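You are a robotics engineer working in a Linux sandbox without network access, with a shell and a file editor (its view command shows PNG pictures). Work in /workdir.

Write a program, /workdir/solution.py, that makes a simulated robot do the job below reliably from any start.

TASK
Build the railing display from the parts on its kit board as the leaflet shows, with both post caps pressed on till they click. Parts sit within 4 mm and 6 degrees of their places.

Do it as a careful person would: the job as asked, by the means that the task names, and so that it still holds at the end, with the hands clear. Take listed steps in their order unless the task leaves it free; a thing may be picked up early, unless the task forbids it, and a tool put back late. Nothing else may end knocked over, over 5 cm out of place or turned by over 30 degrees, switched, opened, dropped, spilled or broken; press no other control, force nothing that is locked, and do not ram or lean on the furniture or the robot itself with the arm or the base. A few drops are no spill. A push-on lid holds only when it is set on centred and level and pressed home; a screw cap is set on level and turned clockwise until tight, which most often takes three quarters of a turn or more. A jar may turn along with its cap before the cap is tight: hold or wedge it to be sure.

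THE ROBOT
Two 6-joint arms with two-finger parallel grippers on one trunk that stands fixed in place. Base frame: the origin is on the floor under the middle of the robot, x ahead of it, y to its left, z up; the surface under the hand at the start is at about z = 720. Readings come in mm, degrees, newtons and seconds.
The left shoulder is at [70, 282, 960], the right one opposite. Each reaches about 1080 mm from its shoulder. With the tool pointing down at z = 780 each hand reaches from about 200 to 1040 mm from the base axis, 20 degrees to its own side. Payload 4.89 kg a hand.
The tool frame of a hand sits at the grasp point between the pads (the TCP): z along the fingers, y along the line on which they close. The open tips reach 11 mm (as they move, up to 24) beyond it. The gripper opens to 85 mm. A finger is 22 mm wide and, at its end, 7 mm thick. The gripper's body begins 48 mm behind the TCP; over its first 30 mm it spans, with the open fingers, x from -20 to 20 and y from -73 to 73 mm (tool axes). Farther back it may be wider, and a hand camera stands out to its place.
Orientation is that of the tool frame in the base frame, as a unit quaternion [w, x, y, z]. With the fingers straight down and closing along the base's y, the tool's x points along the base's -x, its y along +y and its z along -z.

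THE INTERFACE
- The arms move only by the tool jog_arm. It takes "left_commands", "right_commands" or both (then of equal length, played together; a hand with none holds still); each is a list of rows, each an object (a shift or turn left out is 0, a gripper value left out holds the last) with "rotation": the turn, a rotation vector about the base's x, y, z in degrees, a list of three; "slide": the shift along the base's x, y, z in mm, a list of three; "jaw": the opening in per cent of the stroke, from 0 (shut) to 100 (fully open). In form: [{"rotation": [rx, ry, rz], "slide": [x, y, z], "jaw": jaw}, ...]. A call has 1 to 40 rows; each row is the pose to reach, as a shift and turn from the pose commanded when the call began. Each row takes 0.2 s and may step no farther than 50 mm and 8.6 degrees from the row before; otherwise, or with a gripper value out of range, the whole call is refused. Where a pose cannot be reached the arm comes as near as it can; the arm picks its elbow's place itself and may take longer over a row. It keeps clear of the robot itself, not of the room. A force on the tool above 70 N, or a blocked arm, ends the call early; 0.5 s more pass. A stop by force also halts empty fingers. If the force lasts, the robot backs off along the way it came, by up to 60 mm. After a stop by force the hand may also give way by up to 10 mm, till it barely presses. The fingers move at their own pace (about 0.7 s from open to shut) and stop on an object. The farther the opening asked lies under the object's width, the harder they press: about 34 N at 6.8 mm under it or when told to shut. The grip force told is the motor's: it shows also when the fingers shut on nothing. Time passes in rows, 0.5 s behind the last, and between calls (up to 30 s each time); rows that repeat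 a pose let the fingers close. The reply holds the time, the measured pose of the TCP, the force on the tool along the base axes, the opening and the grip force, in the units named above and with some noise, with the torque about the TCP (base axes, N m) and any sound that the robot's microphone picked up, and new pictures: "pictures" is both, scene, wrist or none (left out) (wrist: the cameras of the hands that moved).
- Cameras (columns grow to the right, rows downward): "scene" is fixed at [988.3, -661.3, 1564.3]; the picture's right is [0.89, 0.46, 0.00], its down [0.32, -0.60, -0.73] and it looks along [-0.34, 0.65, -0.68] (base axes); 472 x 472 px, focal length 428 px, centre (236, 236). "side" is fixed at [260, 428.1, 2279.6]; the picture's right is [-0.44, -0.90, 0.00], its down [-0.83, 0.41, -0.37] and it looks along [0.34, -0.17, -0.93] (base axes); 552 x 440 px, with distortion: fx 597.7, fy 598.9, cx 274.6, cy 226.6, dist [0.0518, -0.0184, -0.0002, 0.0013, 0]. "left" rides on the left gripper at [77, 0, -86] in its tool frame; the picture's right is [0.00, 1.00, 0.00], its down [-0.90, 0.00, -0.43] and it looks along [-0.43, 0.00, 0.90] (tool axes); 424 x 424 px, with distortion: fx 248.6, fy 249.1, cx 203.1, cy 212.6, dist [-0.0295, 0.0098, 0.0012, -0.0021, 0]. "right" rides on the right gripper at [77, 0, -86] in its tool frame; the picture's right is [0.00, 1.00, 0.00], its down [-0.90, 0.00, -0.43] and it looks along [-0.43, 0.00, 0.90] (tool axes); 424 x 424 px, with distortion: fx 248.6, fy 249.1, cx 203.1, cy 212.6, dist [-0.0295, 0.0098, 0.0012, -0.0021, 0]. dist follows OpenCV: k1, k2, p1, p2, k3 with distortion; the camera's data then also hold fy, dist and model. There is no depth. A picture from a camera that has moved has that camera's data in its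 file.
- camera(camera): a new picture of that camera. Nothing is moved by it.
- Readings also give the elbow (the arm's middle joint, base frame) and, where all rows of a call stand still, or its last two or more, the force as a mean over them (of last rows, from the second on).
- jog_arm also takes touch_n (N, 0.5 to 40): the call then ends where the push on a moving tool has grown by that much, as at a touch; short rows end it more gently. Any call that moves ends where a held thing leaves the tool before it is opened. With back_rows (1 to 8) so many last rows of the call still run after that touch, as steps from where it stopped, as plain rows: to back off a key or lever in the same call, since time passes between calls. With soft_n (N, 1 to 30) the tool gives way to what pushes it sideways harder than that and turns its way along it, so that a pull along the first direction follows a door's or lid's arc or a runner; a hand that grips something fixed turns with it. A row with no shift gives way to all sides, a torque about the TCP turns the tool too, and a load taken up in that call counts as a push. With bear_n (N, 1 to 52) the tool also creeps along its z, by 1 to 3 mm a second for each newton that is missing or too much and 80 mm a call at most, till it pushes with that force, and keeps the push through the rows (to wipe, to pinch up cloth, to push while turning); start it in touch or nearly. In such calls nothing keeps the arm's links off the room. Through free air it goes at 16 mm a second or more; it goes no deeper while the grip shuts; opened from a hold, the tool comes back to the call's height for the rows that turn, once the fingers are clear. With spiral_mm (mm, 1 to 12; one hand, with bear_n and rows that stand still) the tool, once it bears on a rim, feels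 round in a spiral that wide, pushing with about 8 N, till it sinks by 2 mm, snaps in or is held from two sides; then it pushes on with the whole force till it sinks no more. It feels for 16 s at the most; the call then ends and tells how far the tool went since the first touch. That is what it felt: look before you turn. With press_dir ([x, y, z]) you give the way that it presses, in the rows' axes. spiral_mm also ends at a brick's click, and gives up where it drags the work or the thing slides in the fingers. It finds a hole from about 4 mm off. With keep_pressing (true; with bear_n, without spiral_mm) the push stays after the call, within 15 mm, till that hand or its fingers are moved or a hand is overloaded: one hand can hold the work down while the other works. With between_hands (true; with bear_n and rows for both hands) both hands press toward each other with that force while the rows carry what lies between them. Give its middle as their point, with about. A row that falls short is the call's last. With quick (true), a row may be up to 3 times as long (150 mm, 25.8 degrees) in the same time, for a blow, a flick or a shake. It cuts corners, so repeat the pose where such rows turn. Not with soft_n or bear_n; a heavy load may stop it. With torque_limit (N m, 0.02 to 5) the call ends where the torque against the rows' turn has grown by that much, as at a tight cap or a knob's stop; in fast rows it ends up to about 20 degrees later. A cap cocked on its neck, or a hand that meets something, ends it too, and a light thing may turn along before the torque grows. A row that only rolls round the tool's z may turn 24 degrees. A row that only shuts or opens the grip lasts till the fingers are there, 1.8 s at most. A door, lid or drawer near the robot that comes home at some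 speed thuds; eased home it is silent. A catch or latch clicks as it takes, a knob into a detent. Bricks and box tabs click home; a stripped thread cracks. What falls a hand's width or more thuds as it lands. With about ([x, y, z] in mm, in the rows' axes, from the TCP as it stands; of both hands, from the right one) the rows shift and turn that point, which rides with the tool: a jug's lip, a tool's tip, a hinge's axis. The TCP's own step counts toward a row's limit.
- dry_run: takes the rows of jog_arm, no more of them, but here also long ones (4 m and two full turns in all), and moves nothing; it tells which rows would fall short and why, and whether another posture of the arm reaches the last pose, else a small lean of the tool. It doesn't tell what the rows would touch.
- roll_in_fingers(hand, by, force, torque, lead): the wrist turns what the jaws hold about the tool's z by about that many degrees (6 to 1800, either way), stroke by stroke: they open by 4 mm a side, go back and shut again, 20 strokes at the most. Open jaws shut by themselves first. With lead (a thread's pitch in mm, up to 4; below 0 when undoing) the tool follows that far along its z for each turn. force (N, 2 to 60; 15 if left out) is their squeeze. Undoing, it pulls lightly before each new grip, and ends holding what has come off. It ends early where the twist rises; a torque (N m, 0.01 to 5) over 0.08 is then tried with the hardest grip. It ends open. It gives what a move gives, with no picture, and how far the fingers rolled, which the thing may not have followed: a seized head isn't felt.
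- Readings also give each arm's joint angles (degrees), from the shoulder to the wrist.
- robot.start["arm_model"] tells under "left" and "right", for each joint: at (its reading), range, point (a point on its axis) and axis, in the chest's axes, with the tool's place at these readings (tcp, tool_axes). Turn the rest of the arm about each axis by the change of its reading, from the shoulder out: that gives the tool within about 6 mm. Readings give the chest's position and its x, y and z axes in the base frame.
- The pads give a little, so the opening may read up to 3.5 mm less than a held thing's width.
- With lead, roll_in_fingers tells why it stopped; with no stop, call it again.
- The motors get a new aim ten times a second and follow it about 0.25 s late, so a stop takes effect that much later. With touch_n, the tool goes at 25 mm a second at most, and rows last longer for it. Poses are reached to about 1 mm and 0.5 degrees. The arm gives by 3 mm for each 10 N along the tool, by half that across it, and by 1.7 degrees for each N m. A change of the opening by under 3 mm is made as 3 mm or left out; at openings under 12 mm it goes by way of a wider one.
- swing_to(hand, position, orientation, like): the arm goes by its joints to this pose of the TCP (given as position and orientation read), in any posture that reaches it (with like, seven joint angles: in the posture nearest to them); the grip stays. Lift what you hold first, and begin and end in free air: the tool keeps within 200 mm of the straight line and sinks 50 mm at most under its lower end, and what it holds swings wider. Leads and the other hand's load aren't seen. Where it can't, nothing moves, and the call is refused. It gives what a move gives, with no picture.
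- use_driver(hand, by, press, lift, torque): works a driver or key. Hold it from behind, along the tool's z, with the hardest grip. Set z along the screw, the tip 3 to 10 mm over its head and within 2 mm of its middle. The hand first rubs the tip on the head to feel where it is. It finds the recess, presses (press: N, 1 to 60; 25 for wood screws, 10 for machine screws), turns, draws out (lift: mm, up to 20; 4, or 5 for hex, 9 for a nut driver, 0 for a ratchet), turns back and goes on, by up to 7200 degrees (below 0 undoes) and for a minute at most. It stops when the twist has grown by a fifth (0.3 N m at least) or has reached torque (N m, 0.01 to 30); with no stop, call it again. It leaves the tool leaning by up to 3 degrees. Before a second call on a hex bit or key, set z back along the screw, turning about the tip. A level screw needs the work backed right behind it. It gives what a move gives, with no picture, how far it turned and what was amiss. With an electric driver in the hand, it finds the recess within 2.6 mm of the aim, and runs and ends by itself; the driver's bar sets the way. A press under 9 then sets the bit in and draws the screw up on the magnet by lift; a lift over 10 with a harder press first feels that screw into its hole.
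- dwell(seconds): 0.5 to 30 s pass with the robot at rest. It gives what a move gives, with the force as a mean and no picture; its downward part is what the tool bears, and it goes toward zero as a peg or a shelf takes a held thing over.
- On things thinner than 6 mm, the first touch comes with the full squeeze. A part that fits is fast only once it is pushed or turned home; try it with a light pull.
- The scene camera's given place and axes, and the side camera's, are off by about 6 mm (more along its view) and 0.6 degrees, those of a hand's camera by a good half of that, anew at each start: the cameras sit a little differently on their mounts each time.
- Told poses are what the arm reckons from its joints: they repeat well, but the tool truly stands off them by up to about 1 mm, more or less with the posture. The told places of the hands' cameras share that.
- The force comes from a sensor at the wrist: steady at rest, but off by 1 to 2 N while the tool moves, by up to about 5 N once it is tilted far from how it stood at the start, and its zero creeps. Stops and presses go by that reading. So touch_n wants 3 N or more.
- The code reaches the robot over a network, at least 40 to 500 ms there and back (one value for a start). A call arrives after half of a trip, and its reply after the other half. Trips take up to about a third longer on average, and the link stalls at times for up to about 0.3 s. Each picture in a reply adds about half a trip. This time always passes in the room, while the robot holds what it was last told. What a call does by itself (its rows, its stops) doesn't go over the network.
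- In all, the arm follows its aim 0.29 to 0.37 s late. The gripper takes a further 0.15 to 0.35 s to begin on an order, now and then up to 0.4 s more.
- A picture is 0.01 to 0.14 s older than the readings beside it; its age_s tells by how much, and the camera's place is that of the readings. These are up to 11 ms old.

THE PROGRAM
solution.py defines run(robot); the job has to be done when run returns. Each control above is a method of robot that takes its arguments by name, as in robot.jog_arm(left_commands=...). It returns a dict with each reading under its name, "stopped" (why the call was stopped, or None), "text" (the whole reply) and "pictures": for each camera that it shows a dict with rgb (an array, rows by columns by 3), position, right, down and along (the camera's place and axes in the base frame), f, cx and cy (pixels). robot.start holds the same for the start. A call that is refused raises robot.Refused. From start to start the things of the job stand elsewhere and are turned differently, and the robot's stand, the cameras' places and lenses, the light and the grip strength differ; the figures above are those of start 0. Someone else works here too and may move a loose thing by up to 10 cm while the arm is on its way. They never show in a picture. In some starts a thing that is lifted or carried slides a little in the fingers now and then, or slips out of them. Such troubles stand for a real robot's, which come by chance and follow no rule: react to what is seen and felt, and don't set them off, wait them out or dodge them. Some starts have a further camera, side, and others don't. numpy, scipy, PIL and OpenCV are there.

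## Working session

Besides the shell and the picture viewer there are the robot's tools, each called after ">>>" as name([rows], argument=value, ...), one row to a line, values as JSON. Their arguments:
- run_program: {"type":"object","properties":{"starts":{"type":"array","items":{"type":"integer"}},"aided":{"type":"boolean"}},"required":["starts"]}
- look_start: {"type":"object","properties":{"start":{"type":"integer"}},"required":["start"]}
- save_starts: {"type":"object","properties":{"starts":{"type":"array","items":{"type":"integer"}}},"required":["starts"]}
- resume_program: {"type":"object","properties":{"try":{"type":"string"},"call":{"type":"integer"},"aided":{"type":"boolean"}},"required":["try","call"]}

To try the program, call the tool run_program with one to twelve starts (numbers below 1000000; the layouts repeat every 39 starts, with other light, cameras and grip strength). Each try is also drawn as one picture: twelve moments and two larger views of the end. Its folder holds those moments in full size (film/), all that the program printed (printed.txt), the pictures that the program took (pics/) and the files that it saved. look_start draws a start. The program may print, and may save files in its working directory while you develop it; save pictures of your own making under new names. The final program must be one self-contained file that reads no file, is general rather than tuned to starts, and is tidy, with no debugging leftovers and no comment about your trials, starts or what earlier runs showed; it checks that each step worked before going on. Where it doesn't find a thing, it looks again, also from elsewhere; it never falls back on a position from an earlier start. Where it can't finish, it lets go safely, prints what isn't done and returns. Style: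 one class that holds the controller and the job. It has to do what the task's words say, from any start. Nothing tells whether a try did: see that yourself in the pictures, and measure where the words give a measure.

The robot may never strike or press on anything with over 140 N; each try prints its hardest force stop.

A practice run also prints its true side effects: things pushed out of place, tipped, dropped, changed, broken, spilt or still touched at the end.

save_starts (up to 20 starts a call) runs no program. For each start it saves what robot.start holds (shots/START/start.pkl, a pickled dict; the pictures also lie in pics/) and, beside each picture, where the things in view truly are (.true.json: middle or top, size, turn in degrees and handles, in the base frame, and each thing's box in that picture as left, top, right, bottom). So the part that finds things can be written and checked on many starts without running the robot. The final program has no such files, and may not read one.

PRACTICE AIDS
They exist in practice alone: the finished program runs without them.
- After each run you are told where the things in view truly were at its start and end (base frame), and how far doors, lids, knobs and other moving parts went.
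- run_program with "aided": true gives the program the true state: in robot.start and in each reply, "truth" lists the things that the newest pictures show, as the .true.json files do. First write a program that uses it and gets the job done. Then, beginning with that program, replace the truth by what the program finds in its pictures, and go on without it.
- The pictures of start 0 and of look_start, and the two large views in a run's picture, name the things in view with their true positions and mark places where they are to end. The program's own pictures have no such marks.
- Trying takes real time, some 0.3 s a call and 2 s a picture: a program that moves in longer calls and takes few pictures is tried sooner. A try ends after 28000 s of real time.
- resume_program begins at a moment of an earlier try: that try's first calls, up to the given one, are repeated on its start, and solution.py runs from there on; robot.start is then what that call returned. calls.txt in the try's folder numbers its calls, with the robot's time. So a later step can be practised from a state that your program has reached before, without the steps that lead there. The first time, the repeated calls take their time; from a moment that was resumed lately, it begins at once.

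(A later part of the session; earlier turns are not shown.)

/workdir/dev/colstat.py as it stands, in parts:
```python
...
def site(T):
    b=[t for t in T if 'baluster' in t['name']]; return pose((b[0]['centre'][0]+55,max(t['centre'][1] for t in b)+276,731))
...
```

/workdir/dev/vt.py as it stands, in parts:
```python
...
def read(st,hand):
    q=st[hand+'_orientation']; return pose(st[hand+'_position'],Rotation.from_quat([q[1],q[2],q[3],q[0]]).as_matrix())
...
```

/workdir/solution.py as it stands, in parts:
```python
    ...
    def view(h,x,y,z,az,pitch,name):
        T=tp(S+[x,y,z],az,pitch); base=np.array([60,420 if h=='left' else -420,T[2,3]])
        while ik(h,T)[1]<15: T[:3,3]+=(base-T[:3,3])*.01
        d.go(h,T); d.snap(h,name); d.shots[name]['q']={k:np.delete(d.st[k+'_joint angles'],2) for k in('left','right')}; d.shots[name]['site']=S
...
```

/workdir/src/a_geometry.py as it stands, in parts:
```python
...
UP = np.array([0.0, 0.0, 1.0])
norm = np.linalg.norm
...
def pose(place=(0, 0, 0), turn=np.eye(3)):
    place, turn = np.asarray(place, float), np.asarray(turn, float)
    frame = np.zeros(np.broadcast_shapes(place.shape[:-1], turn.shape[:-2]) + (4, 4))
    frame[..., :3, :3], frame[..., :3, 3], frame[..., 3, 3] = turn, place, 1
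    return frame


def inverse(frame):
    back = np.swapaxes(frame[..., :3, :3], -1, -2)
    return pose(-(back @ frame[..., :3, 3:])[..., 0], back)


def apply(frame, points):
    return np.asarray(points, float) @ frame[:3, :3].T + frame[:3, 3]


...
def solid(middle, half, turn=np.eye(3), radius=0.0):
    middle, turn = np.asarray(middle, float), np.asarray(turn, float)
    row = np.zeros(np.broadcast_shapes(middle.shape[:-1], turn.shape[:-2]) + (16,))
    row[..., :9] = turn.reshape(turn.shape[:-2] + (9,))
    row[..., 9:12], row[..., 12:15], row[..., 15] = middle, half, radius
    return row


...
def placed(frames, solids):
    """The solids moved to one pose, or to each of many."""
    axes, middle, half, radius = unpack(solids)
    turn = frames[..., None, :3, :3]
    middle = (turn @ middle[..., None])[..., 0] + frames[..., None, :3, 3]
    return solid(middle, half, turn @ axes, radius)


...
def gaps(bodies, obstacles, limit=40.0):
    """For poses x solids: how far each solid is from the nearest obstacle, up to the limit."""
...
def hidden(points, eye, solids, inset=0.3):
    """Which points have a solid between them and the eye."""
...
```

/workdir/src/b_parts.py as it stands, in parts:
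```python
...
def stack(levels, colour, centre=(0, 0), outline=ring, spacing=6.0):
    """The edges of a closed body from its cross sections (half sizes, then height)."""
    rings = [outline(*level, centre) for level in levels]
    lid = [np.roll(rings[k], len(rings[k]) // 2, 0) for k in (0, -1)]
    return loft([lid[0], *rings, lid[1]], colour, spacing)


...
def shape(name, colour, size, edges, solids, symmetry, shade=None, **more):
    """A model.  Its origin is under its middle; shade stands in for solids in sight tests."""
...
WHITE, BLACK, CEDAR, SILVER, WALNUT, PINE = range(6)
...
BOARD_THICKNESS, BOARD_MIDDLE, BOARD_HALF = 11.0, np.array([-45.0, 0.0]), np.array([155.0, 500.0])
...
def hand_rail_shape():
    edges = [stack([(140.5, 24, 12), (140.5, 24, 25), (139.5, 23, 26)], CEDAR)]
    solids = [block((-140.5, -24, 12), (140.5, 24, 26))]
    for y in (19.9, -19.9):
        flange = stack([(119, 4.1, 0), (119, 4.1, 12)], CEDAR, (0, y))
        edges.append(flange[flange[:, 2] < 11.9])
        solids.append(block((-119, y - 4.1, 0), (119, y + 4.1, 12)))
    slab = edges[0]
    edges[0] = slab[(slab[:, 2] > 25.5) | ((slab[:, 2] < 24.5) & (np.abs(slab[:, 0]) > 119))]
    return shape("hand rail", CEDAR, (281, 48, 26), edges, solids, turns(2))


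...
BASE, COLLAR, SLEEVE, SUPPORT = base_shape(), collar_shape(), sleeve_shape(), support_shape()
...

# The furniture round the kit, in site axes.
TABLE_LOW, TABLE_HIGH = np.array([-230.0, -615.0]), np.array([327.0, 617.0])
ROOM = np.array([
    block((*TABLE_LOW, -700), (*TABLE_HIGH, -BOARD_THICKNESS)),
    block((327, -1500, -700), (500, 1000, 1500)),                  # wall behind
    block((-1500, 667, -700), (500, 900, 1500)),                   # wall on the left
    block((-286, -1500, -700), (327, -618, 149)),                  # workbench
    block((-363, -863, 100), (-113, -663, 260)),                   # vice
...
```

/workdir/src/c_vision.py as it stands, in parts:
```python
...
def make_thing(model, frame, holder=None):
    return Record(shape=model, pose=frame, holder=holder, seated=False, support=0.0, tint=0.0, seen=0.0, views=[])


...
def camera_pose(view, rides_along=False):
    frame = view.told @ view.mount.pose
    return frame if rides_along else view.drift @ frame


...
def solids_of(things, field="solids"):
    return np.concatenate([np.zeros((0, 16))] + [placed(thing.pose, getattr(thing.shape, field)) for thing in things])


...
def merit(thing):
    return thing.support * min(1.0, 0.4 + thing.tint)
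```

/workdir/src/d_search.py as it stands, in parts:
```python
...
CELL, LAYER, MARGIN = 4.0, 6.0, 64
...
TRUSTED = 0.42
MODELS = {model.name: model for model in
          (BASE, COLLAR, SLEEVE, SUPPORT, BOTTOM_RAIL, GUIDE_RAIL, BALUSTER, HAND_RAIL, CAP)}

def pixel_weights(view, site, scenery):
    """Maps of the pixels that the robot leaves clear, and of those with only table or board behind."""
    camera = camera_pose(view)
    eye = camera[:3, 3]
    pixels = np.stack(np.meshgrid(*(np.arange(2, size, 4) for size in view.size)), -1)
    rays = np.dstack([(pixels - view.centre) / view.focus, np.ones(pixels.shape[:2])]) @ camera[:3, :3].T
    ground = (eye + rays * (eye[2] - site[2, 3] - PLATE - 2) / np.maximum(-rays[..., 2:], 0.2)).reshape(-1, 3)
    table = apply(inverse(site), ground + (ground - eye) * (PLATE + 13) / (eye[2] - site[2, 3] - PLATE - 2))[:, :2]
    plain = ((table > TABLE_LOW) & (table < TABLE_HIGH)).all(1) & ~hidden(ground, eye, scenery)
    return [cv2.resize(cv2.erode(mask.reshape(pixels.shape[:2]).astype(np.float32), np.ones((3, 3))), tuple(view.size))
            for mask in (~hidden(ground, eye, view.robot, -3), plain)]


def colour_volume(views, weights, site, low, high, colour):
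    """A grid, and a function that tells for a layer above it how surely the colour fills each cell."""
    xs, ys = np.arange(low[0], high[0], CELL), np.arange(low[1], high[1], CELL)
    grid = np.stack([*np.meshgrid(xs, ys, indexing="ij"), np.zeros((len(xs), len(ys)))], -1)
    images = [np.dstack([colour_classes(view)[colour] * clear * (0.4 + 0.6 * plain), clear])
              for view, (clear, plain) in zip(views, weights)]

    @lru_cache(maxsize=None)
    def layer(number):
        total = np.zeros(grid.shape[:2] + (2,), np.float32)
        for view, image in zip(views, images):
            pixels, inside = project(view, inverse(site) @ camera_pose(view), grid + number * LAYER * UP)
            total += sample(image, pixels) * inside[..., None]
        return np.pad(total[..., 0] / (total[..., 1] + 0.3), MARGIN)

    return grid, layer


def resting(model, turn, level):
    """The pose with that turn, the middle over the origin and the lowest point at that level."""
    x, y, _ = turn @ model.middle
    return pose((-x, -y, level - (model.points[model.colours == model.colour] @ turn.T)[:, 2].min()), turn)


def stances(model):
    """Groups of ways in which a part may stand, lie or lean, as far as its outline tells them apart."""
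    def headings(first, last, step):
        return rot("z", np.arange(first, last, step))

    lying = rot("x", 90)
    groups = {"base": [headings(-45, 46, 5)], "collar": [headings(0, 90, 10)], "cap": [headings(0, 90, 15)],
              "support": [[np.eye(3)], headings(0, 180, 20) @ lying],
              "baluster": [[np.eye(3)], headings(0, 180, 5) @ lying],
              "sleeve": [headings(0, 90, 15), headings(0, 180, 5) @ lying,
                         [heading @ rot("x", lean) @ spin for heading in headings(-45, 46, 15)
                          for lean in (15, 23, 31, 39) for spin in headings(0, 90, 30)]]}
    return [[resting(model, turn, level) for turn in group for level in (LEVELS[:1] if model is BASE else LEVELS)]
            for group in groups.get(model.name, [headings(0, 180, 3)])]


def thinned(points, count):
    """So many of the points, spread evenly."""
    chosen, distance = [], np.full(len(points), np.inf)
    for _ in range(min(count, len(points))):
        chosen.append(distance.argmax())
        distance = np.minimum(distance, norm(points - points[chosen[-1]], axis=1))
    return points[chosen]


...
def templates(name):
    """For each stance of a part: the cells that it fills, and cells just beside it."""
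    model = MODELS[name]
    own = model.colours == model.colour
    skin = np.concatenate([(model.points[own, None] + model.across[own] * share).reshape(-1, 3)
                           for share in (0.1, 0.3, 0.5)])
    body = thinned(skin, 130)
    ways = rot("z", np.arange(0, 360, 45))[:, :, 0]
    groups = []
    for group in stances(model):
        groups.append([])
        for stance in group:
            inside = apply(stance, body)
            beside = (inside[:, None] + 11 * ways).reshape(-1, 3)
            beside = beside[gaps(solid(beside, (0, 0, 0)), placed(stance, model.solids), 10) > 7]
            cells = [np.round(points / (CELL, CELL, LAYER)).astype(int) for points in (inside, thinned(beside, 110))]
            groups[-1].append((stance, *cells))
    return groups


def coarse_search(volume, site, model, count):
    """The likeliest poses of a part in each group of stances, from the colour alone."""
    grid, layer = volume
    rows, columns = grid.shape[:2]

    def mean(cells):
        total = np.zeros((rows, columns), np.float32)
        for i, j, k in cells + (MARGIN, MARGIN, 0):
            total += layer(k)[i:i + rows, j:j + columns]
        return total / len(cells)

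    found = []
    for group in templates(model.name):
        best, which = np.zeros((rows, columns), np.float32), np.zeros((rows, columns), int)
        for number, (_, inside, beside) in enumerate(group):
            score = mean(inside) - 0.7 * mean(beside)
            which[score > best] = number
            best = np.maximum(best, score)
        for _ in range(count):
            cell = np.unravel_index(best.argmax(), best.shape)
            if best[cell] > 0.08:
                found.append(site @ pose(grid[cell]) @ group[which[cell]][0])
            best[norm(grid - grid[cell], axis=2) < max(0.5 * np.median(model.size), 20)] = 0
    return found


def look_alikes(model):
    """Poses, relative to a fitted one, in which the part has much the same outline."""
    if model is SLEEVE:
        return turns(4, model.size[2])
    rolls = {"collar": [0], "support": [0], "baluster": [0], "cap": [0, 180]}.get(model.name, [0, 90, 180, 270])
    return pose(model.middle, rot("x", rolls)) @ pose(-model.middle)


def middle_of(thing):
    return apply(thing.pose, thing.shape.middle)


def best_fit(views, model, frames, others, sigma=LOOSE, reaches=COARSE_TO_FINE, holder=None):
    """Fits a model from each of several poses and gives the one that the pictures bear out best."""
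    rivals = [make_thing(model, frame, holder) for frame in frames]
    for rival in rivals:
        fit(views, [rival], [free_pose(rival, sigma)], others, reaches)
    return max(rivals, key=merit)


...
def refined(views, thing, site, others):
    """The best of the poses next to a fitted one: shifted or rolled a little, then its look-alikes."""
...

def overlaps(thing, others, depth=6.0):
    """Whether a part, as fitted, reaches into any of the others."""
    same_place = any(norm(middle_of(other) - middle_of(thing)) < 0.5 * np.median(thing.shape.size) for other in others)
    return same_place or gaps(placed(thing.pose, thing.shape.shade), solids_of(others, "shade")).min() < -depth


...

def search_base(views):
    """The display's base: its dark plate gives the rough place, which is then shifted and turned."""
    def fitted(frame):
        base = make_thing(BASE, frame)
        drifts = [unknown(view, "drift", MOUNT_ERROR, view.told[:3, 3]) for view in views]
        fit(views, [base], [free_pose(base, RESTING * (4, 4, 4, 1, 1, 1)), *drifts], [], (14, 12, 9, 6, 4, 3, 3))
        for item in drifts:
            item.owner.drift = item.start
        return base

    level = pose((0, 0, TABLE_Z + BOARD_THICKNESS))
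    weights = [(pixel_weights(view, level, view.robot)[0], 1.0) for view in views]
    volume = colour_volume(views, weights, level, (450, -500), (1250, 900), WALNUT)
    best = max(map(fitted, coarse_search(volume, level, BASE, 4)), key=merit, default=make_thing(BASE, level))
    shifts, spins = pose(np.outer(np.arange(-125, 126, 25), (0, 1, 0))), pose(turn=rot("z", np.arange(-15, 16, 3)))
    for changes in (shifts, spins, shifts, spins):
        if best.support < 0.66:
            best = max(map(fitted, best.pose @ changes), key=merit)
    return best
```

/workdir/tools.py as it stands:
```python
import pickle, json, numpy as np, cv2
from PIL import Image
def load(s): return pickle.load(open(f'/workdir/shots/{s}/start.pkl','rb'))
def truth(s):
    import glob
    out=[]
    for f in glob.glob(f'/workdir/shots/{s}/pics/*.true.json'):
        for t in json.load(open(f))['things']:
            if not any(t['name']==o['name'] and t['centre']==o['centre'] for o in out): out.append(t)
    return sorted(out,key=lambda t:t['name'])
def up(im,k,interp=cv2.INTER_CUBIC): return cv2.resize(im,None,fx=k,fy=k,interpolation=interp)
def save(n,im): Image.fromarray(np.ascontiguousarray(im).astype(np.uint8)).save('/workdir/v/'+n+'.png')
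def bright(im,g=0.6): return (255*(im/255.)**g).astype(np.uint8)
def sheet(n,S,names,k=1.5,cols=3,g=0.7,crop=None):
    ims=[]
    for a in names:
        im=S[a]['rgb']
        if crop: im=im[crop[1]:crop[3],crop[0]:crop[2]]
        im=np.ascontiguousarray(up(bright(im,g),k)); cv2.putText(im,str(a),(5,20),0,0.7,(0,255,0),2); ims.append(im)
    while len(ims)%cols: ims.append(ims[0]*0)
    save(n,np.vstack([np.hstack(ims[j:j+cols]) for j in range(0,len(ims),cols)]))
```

```bash
cd /workdir; python - <<'EOF'
p='/workdir/src/d_search.py'; s=open(p).read()
old=s[s.index('def pixel_weights'):s.index('def colour_volume')]
new='''def pixel_weights(view, site, known):
    """Maps of the pixels that no known thing fills, and of those with only table or board behind."""
    camera = camera_pose(view)
    eye = camera[:3, 3]
    pixels = np.stack(np.meshgrid(*(np.arange(2, size, 4) for size in view.size)), -1)
    rays = np.dstack([(pixels - view.centre) / view.focus, np.ones(pixels.shape[:2])]) @ camera[:3, :3].T
    rays = (rays / np.maximum(-rays[..., 2:], 0.2)).reshape(-1, 3)
    ground = eye + rays * (eye[2] - site[2, 3] - 4)
    table = apply(inverse(site), ground + rays * (4 + BOARD_THICKNESS))[:, :2]
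    plain = ((table > TABLE_LOW) & (table < TABLE_HIGH)).all(1) & ~hidden(ground, eye, placed(site, ROOM))
    clear = ~hidden(ground, eye, np.concatenate([known, view.robot]), -2.5)
    return [cv2.resize(mask.reshape(pixels.shape[:2]).astype(np.float32), tuple(view.size)) for mask in (clear, plain)]


'''
s=s.replace(old,new)
old=s[s.index('    return [[resting(model, turn, level)'):s.index('def thinned')]
s=s.replace(old,'''    return groups.get(model.name, [headings(0, 180, 3)])


''')
old=s[s.index('        for stance in group:'):s.index('def coarse_search')]
s=s.replace(old,'''        for turn in group:
            stance = resting(model, turn, 0)
            inside = apply(stance, body)
            beside = (inside[:, None] + 11 * ways).reshape(-1, 3)
            beside = beside[gaps(solid(beside, (0, 0, 0)), placed(stance, model.solids), 10) > 7]
            cells = [np.round(points / (CELL, CELL, LAYER)).astype(int) for points in (inside, thinned(beside, 110))]
            groups[-1].append((stance, *cells))
    return groups


''')
s=s.replace('''    """A grid, and a function that tells for a layer above it how surely the colour fills each cell."""
    xs, ys = np.arange(low[0], high[0], CELL), np.arange(low[1], high[1], CELL)
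    grid = np.stack([*np.meshgrid(xs, ys, indexing="ij"), np.zeros((len(xs), len(ys)))], -1)
''','''    """A function that tells, for a layer above a flat grid, how surely the colour fills each cell."""
''').replace("def colour_volume(views, weights, site, low, high, colour):","def colour_volume(views, weights, site, grid, colour):").replace("    return grid, layer\n","    return layer\n")
s=s.replace("def colour_volume",'''def flat_grid(low, high):
    xs, ys = np.arange(low[0], high[0], CELL), np.arange(low[1], high[1], CELL)
    return np.stack([*np.meshgrid(xs, ys, indexing="ij"), np.zeros((len(xs), len(ys)))], -1)


def ground_level(places):
    """The height of the board, or of the table beside it, under places in site axes."""
    return np.where((np.abs(places[..., :2] - BOARD_MIDDLE) < BOARD_HALF).all(-1), 0.0, -BOARD_THICKNESS)


def colour_volume''',1)
old=s[s.index('def coarse_search'):s.index('def look_alikes')]
s=s.replace(old,'''def coarse_search(layer, grid, site, model, count):
    """The likeliest poses of a part in each group of stances, from the colour alone."""
    rows, columns = grid.shape[:2]
    ground = ground_level(grid) * (model is not BASE)

    def mean(cells, level):
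        total = np.zeros((rows, columns), np.float32)
        for i, j, k in cells + (MARGIN, MARGIN, round(level / LAYER)):
            total += layer(k)[i:i + rows, j:j + columns]
        return total / len(cells)

    found = []
    for group in templates(model.name):
        best, which = np.zeros((rows, columns), np.float32), np.zeros((rows, columns), int)
        for (number, (_, inside, beside)), level in product(enumerate(group), np.unique(ground)):
            score = (mean(inside, level) - 0.7 * mean(beside, level)) * (ground == level)
            which[score > best] = number
            best = np.maximum(best, score)
        for _ in range(count):
            cell = np.unravel_index(best.argmax(), best.shape)
            stance = group[which[cell]][0]
            if best[cell] > 0.08:
                found.append(site @ pose(grid[cell] + ground[cell] * UP) @ stance)
            best[(np.abs((grid - grid[cell]) @ stance[:3, :3]) < np.maximum(0.35 * model.size, 20)).all(2)] = 0
    return found


''')
s=s.replace('''    rolls = {"collar": [0], "support": [0], "baluster": [0], "cap": [0, 180]}.get(model.name, [0, 90, 180, 270])''','''    rolls = {"bottom rail": [0, 90, 180, 270], "hand rail": [0, 180], "guide rail": [0, 90],
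             "cap": [0, 180]}.get(model.name, [0])''')
old=s[s.index('def overlaps'):s.index('def search_base')]
s=s.replace(old,'''def clash(thing, site, others):
    """How far a part, as fitted, reaches into other things; negative where it floats clear of all."""
    if any(norm(middle_of(other) - middle_of(thing)) < 0.5 * np.median(thing.shape.size) for other in others):
        return np.inf
    return -gaps(placed(thing.pose, thing.shape.solids), np.concatenate([placed(site, ROOM), solids_of(others)])).min()


def candidates(model, count, views, weights, site, grid, others):
    """Fitted poses for a part that is neither inside other things nor in the air."""
    layer = colour_volume(views, weights, site, grid, model.colour)
    rough = [frame for frame in coarse_search(layer, grid, site, model, count + 2)
             if clash(make_thing(model, frame), site, others) < 25]
    distinct = []
    for thing in sorted((best_fit(views, model, [frame], others) for frame in rough), key=merit, reverse=True):
        if len(distinct) <= count and merit(thing) > 0.2 and clash(thing, site, others + distinct) < 15:
            distinct.append(refined(views, thing, site, others + distinct))
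    return [thing for thing in distinct if abs(clash(thing, site, others)) < 5 and thing.seen > 30]


def search(models, views, site, others, low=TABLE_LOW - 20, high=TABLE_HIGH):
    """Looks for a list of parts in a stretch of the table; what is found is masked for the next round."""
    wanted, found, grid = [model.name for model in models], [], flat_grid(low, high)
    for demand in (0.65, 0.55, TRUSTED):
        known = solids_of(others + found, "shade")
        known = known[known[:, 11] > site[2, 3] + 20 * (known[:, 13] > 100) * (known[:, 12] > 60)]
        weights = [pixel_weights(view, site, known) for view in views]
        rivals = [thing for name in dict.fromkeys(wanted)
                  for thing in candidates(MODELS[name], wanted.count(name), views, weights, site, grid, others + found)]
        for thing in sorted(rivals, key=merit, reverse=True):
            if thing.shape.name in wanted and merit(thing) > demand and clash(thing, site, others + found) < 6:
                wanted.remove(thing.shape.name)
                found.append(thing)
        if not wanted:
            break
    return found


''')
s=s.replace('''    volume = colour_volume(views, weights, level, (450, -500), (1250, 900), WALNUT)
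    best = max(map(fitted, coarse_search(volume, level, BASE, 4)), key=merit, default=make_thing(BASE, level))''','''    grid = flat_grid((450, -500), (1250, 900))
    rough = coarse_search(colour_volume(views, weights, level, grid, WALNUT), grid, level, BASE, 4)
    best = max(map(fitted, rough), key=merit, default=make_thing(BASE, level))''')
s=s.replace('''        known = solids_of(others + found, "shade")
        known = known[known[:, 11] > site[2, 3] + 20 * (known[:, 13] > 100) * (known[:, 12] > 60)]
''','''        known = np.concatenate([placed(site, POSTS), solids_of(others[1:] + found, "shade")])
''')
open(p,'w').write(s)
p='/workdir/src/b_parts.py'; s=open(p).read()
s=s.replace("[stack([(140.5, 24, 12), (140.5, 24, 25), (139.5, 23, 26)], CEDAR)]","[stack([(140.5, 24, 12), (140.2, 23.7, 25.7)], CEDAR)]")
s=s.replace("edges[0] = slab[(slab[:, 2] > 25.5) | ((slab[:, 2] < 24.5) & (np.abs(slab[:, 0]) > 119))]","edges[0] = slab[(slab[:, 2] > 25.5) | (np.abs(slab[:, 0]) > 119)]")
s=s.replace("\n# The furniture","POSTS = BASE.shade[1:3]\n\n# The furniture")
open(p,'w').write(s)
EOF
(python dev/st.py 37 2 > /tmp/a.txt 2>&1 &  python dev/st.py 31 10 > /tmp/b.txt 2>&1; wait); cat /tmp/a.txt /tmp/b.txt
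```

```text
7 found 31.9s
base [ 0.52 -0.31 -0.74  0.02 -0.02 -0.07] 0.69 [array([ 0.07,  4.8 , -1.68,  0.29, -0.1 ,  0.08]), array([ 5.12, -1.68,  2.03,  0.11,  0.09, -0.08])]
support      [ 0.84 -0.54  0.27] yaw 4.4/-48 tilt 1.2/0 sup 0.84 tint 0.98 seen 253
collar       [ 0.71 -0.28 -1.07] yaw -4.7/-95 tilt 0.3/0 sup 0.81 tint 0.95 seen 430
bottom rail  [1.17 0.24 0.12] yaw 90.0/90 tilt 179.2/0 sup 0.88 tint 0.80 seen 216
collar       [ 0.78 -0.29 -1.08] yaw 12.2/12 tilt 0.2/0 sup 0.81 tint 0.96 seen 359
guide rail   [ 0.27 -0.64 -0.55] yaw 89.9/-90 tilt 0.9/0 sup 0.79 tint 0.84 seen 464
cap          [ 0.87 -0.3  -0.98] yaw 16.1/16 tilt 1.6/0 sup 0.70 tint 0.81 seen 351
cap          [ 1.77 -0.15 -1.58] yaw 74.1/164 tilt 1.5/0 sup 0.59 tint 0.88 seen 362
9 found 34.6s
base [ 1.36 -0.7  -0.6  -0.01  0.01 -0.04] 0.76 [array([-2.73,  0.83, -0.03,  0.2 , -0.32,  0.01]), array([ 2.84, -2.16, -1.29, -0.14,  0.23,  0.05])]
bottom rail  [ 1.38 -0.29 -0.71] yaw 86.8/-93 tilt 0.4/0 sup 0.94 tint 0.88 seen 535
guide rail   [ 1.24 -0.72 -1.  ] yaw 90.0/-90 tilt 0.1/0 sup 0.92 tint 0.82 seen 454
collar       [ 1.46 -0.58 -1.29] yaw -4.0/-94 tilt 0.2/0 sup 0.89 tint 0.95 seen 405
collar       [ 1.26  0.32 -0.52] yaw -1.3/89 tilt 14.8/14 sup 0.85 tint 0.98 seen 417
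hand rail    [ 1.17 -0.74 -3.61] yaw 90.0/-90 tilt 0.4/0 sup 0.87 tint 0.91 seen 156
sleeve       [ 0.76 -1.08 -0.36] yaw 98.3/98 tilt 0.1/0 sup 0.84 tint 0.84 seen 815
cap          [ 1.75 -0.39 -0.46] yaw 17.6/-72 tilt 0.2/0 sup 0.78 tint 0.85 seen 345
support      [ 1.84 -0.55 -0.26] yaw 3.2/-112 tilt 0.6/0 sup 0.86 tint 0.94 seen 296
cap          [ 1.59 -0.35 -0.08] yaw 7.1/7 tilt 0.5/0 sup 0.62 tint 0.85 seen 313
9 found 29.5s
base [ 0.43  0.28 -1.56  0.02 -0.    0.03] 0.73 [array([ 1.46,  1.65, -2.52, -0.32, -0.09, -0.1 ]), array([ 3.77, -1.72, -5.39,  0.38, -0.24,  0.22])]
support      [-0.12  1.5  -2.18] yaw -3.9/176 tilt 90.4/90 sup 0.91 tint 0.95 seen 170
bottom rail  [ 0.22  0.38 -1.49] yaw 90.1/-90 tilt 0.1/0 sup 0.91 tint 0.92 seen 712
guide rail   [ 0.36  0.03 -1.77] yaw 90.0/-90 tilt 0.1/0 sup 0.91 tint 0.82 seen 467
hand rail    [ 1.11 -0.63 -4.15] yaw 85.4/85 tilt 3.5/0 sup 0.88 tint 0.89 seen 91
collar       [ 0.24  0.17 -2.19] yaw 80.8/81 tilt 0.1/0 sup 0.88 tint 0.95 seen 408
sleeve       [ 0.34 -0.01 -1.5 ] yaw -65.0/-65 tilt 0.1/0 sup 0.85 tint 0.74 seen 671
collar       [ 0.24  0.41 -2.13] yaw -0.4/179 tilt 0.2/0 sup 0.85 tint 0.96 seen 387
cap          [ 0.28  0.6  -1.36] yaw 85.2/-95 tilt 0.6/0 sup 0.69 tint 0.83 seen 400
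cap          [-0.28  1.28 -1.7 ] yaw 77.5/-13 tilt 1.2/1 sup 0.62 tint 0.85 seen 324
10 found 24.6s
base [-0.29  0.25  0.5  -0.03  0.03 -0.03] 0.71 [array([ 2.13,  1.49, -1.75, -0.49,  0.32, -0.19]), array([ 2.  ,  0.23,  2.87, -0.12,  0.09, -0.07])]
bottom rail  [-0.13  0.6   0.19] yaw 84.7/-95 tilt 0.1/0 sup 0.92 tint 0.89 seen 600
guide rail   [-0.28  0.24  0.19] yaw 90.0/-90 tilt 0.2/0 sup 0.89 tint 0.83 seen 415
collar       [-0.18  0.33 -0.43] yaw 45.5/-45 tilt 0.3/0 sup 0.87 tint 0.93 seen 403
hand rail    [-0.12  0.33 -2.43] yaw 88.2/-92 tilt 0.9/0 sup 0.81 tint 0.80 seen 117
collar       [-0.01  0.64 -0.52] yaw 38.6/-51 tilt 0.3/0 sup 0.85 tint 0.95 seen 364
sleeve       [-0.91  0.15  1.12] yaw -14.0/-14 tilt 0.0/0 sup 0.82 tint 0.79 seen 580
cap          [0.2  0.54 0.44] yaw 79.9/-10 tilt 0.3/0 sup 0.70 tint 0.84 seen 374
cap          [0.24 1.05 0.23] yaw 17.3/17 tilt 0.5/0 sup 0.68 tint 0.86 seen 285
support      [0.32 0.66 0.3 ] yaw 8.3/151 tilt 0.1/0 sup 0.88 tint 0.90 seen 277
sleeve       [-2.4   0.39  2.52] yaw -137.0/16 tilt 90.3/90 sup 0.82 tint 0.64 seen 392
```

```bash
cd /workdir; python -c "
from tools import *
s=load(0)
for h in ('left','right'):
    m=s['arm_model'][h]
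    print(h,[(j['at'],j['range']) for j in m['joints']] if isinstance(m,dict) and 'joints' in m else m)
S=pickle.load(open('runs/005_start0/shots.pkl','rb')); print(list(S))
sheet('t',S,['cap_held','hand_held','bal_held'],k=1.2,cols=3)
"; tail -5 runs/005_start0/calls.txt
```

```text
left {'at': [-4.35, 7.55, 0.0, 93.9, 101.46, 89.97, -4.36], 'range': [[-170.0, 170.0], [-95.0, 112.0], [0.0, 0.0], [2.0, 164.0], [-66.0, 273.0], [-170.0, 170.0], [-175.0, 175.0]], 'point': [[60.0, 420.0, 0.0], [70.5, 282.4, 0.0], [70.5, 282.4, 0.0], [116.2, 417.3, 421.3], [499.3, 446.4, 343.5], [509.0, 319.8, 343.5], [608.7, 327.3, 243.5]], 'axis': [[0.0, 0.0, -1.0], [-0.0759, 0.9971, 0.0], [0.0, 0.0, 0.0], [-0.0759, 0.9971, 0.0], [0.0759, -0.9971, 0.0], [0.9971, 0.0759, 0.0001], [-0.0002, 0.0006, 1.0]], 'slides': [False, False, False, False, False, False, False], 'tcp': [608.7, 327.2, 101.4], 'tool_axes': [[-1.0, 0.0002, -0.0002], [0.0002, 1.0, -0.0006], [0.0002, -0.0006, -1.0]]}
right {'at': [10.99, 10.8, 0.0, 83.77, 94.64, 90.09, 10.61], 'range': [[-170.0, 170.0], [-95.0, 112.0], [0.0, 0.0], [2.0, 164.0], [-66.0, 273.0], [-170.0, 170.0], [-175.0, 175.0]], 'point': [[60.0, -420.0, 0.0], [33.7, -284.5, 0.0], [33.7, -284.5, 0.0], [136.9, -397.9, 417.5], [520.4, -323.4, 386.2], [496.2, -198.8, 386.2], [594.5, -179.8, 286.3]], 'axis': [[0.0, 0.0, 1.0], [-0.1907, 0.9817, 0.0], [0.0, 0.0, 0.0], [-0.1907, 0.9817, 0.0], [0.1907, -0.9817, 0.0], [-0.9817, -0.1907, -0.0011], [0.0013, -0.0013, -1.0]], 'slides': [False, False, False, False, False, False, False], 'tcp': [594.7, -180.0, 144.3], 'tool_axes': [[-1.0, -0.0067, -0.0013], [-0.0067, 1.0, -0.0013], [0.0013, -0.0013, -1.0]]}
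['g_front', 'g_front56', 'g_front16', 'g_side', 'g_back', 'self74', 'self56', 'self48', 'self30', 'self16', 'self0', 'slv1', 'slv2', 'bal1', 'bal2', 'post1', 'post2', 'post3', 'pin1', 'pin2', 'base1', 'base2', 'base3', 'guide1', 'guide2', 'bot1', 'bot2', 'col1', 'col2', 'cap1', 'cap2', 'sup1', 'sup2', 'cap_held', 'cap_u1', 'cap_u2', 'hand_held', 'hand_u1', 'hand_u2', 'bal_held', 'bal_u1']
109 186.8 s jog_arm
110 187.0 s camera
111 189.2 s jog_arm
112 193.4 s jog_arm
113 193.6 s camera
```

View /workdir/v/t.png

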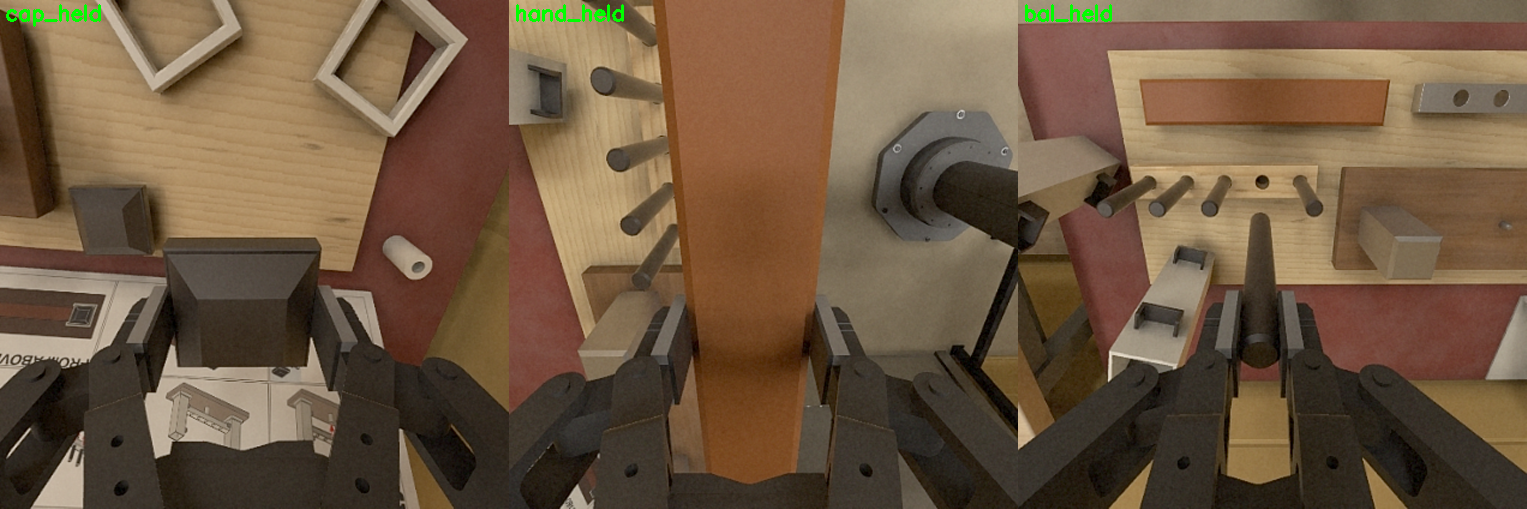

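```bash
cd /workdir; python -c "
from tools import *
S=pickle.load(open('runs/005_start0/shots.pkl','rb'))
a=up(bright(S['hand_u1']['rgb'],.7),1.6); b=up(bright(S['hand_u2']['rgb'],.7),1.6); c=up(bright(S['bal_held']['rgb'],.8)[50:120,90:330],5.65)
im=np.hstack([a,b]); c=c[:,:im.shape[1]]; save('t',np.vstack([im[:,:c.shape[1]],c]))
"
```

```text
(no output)
```

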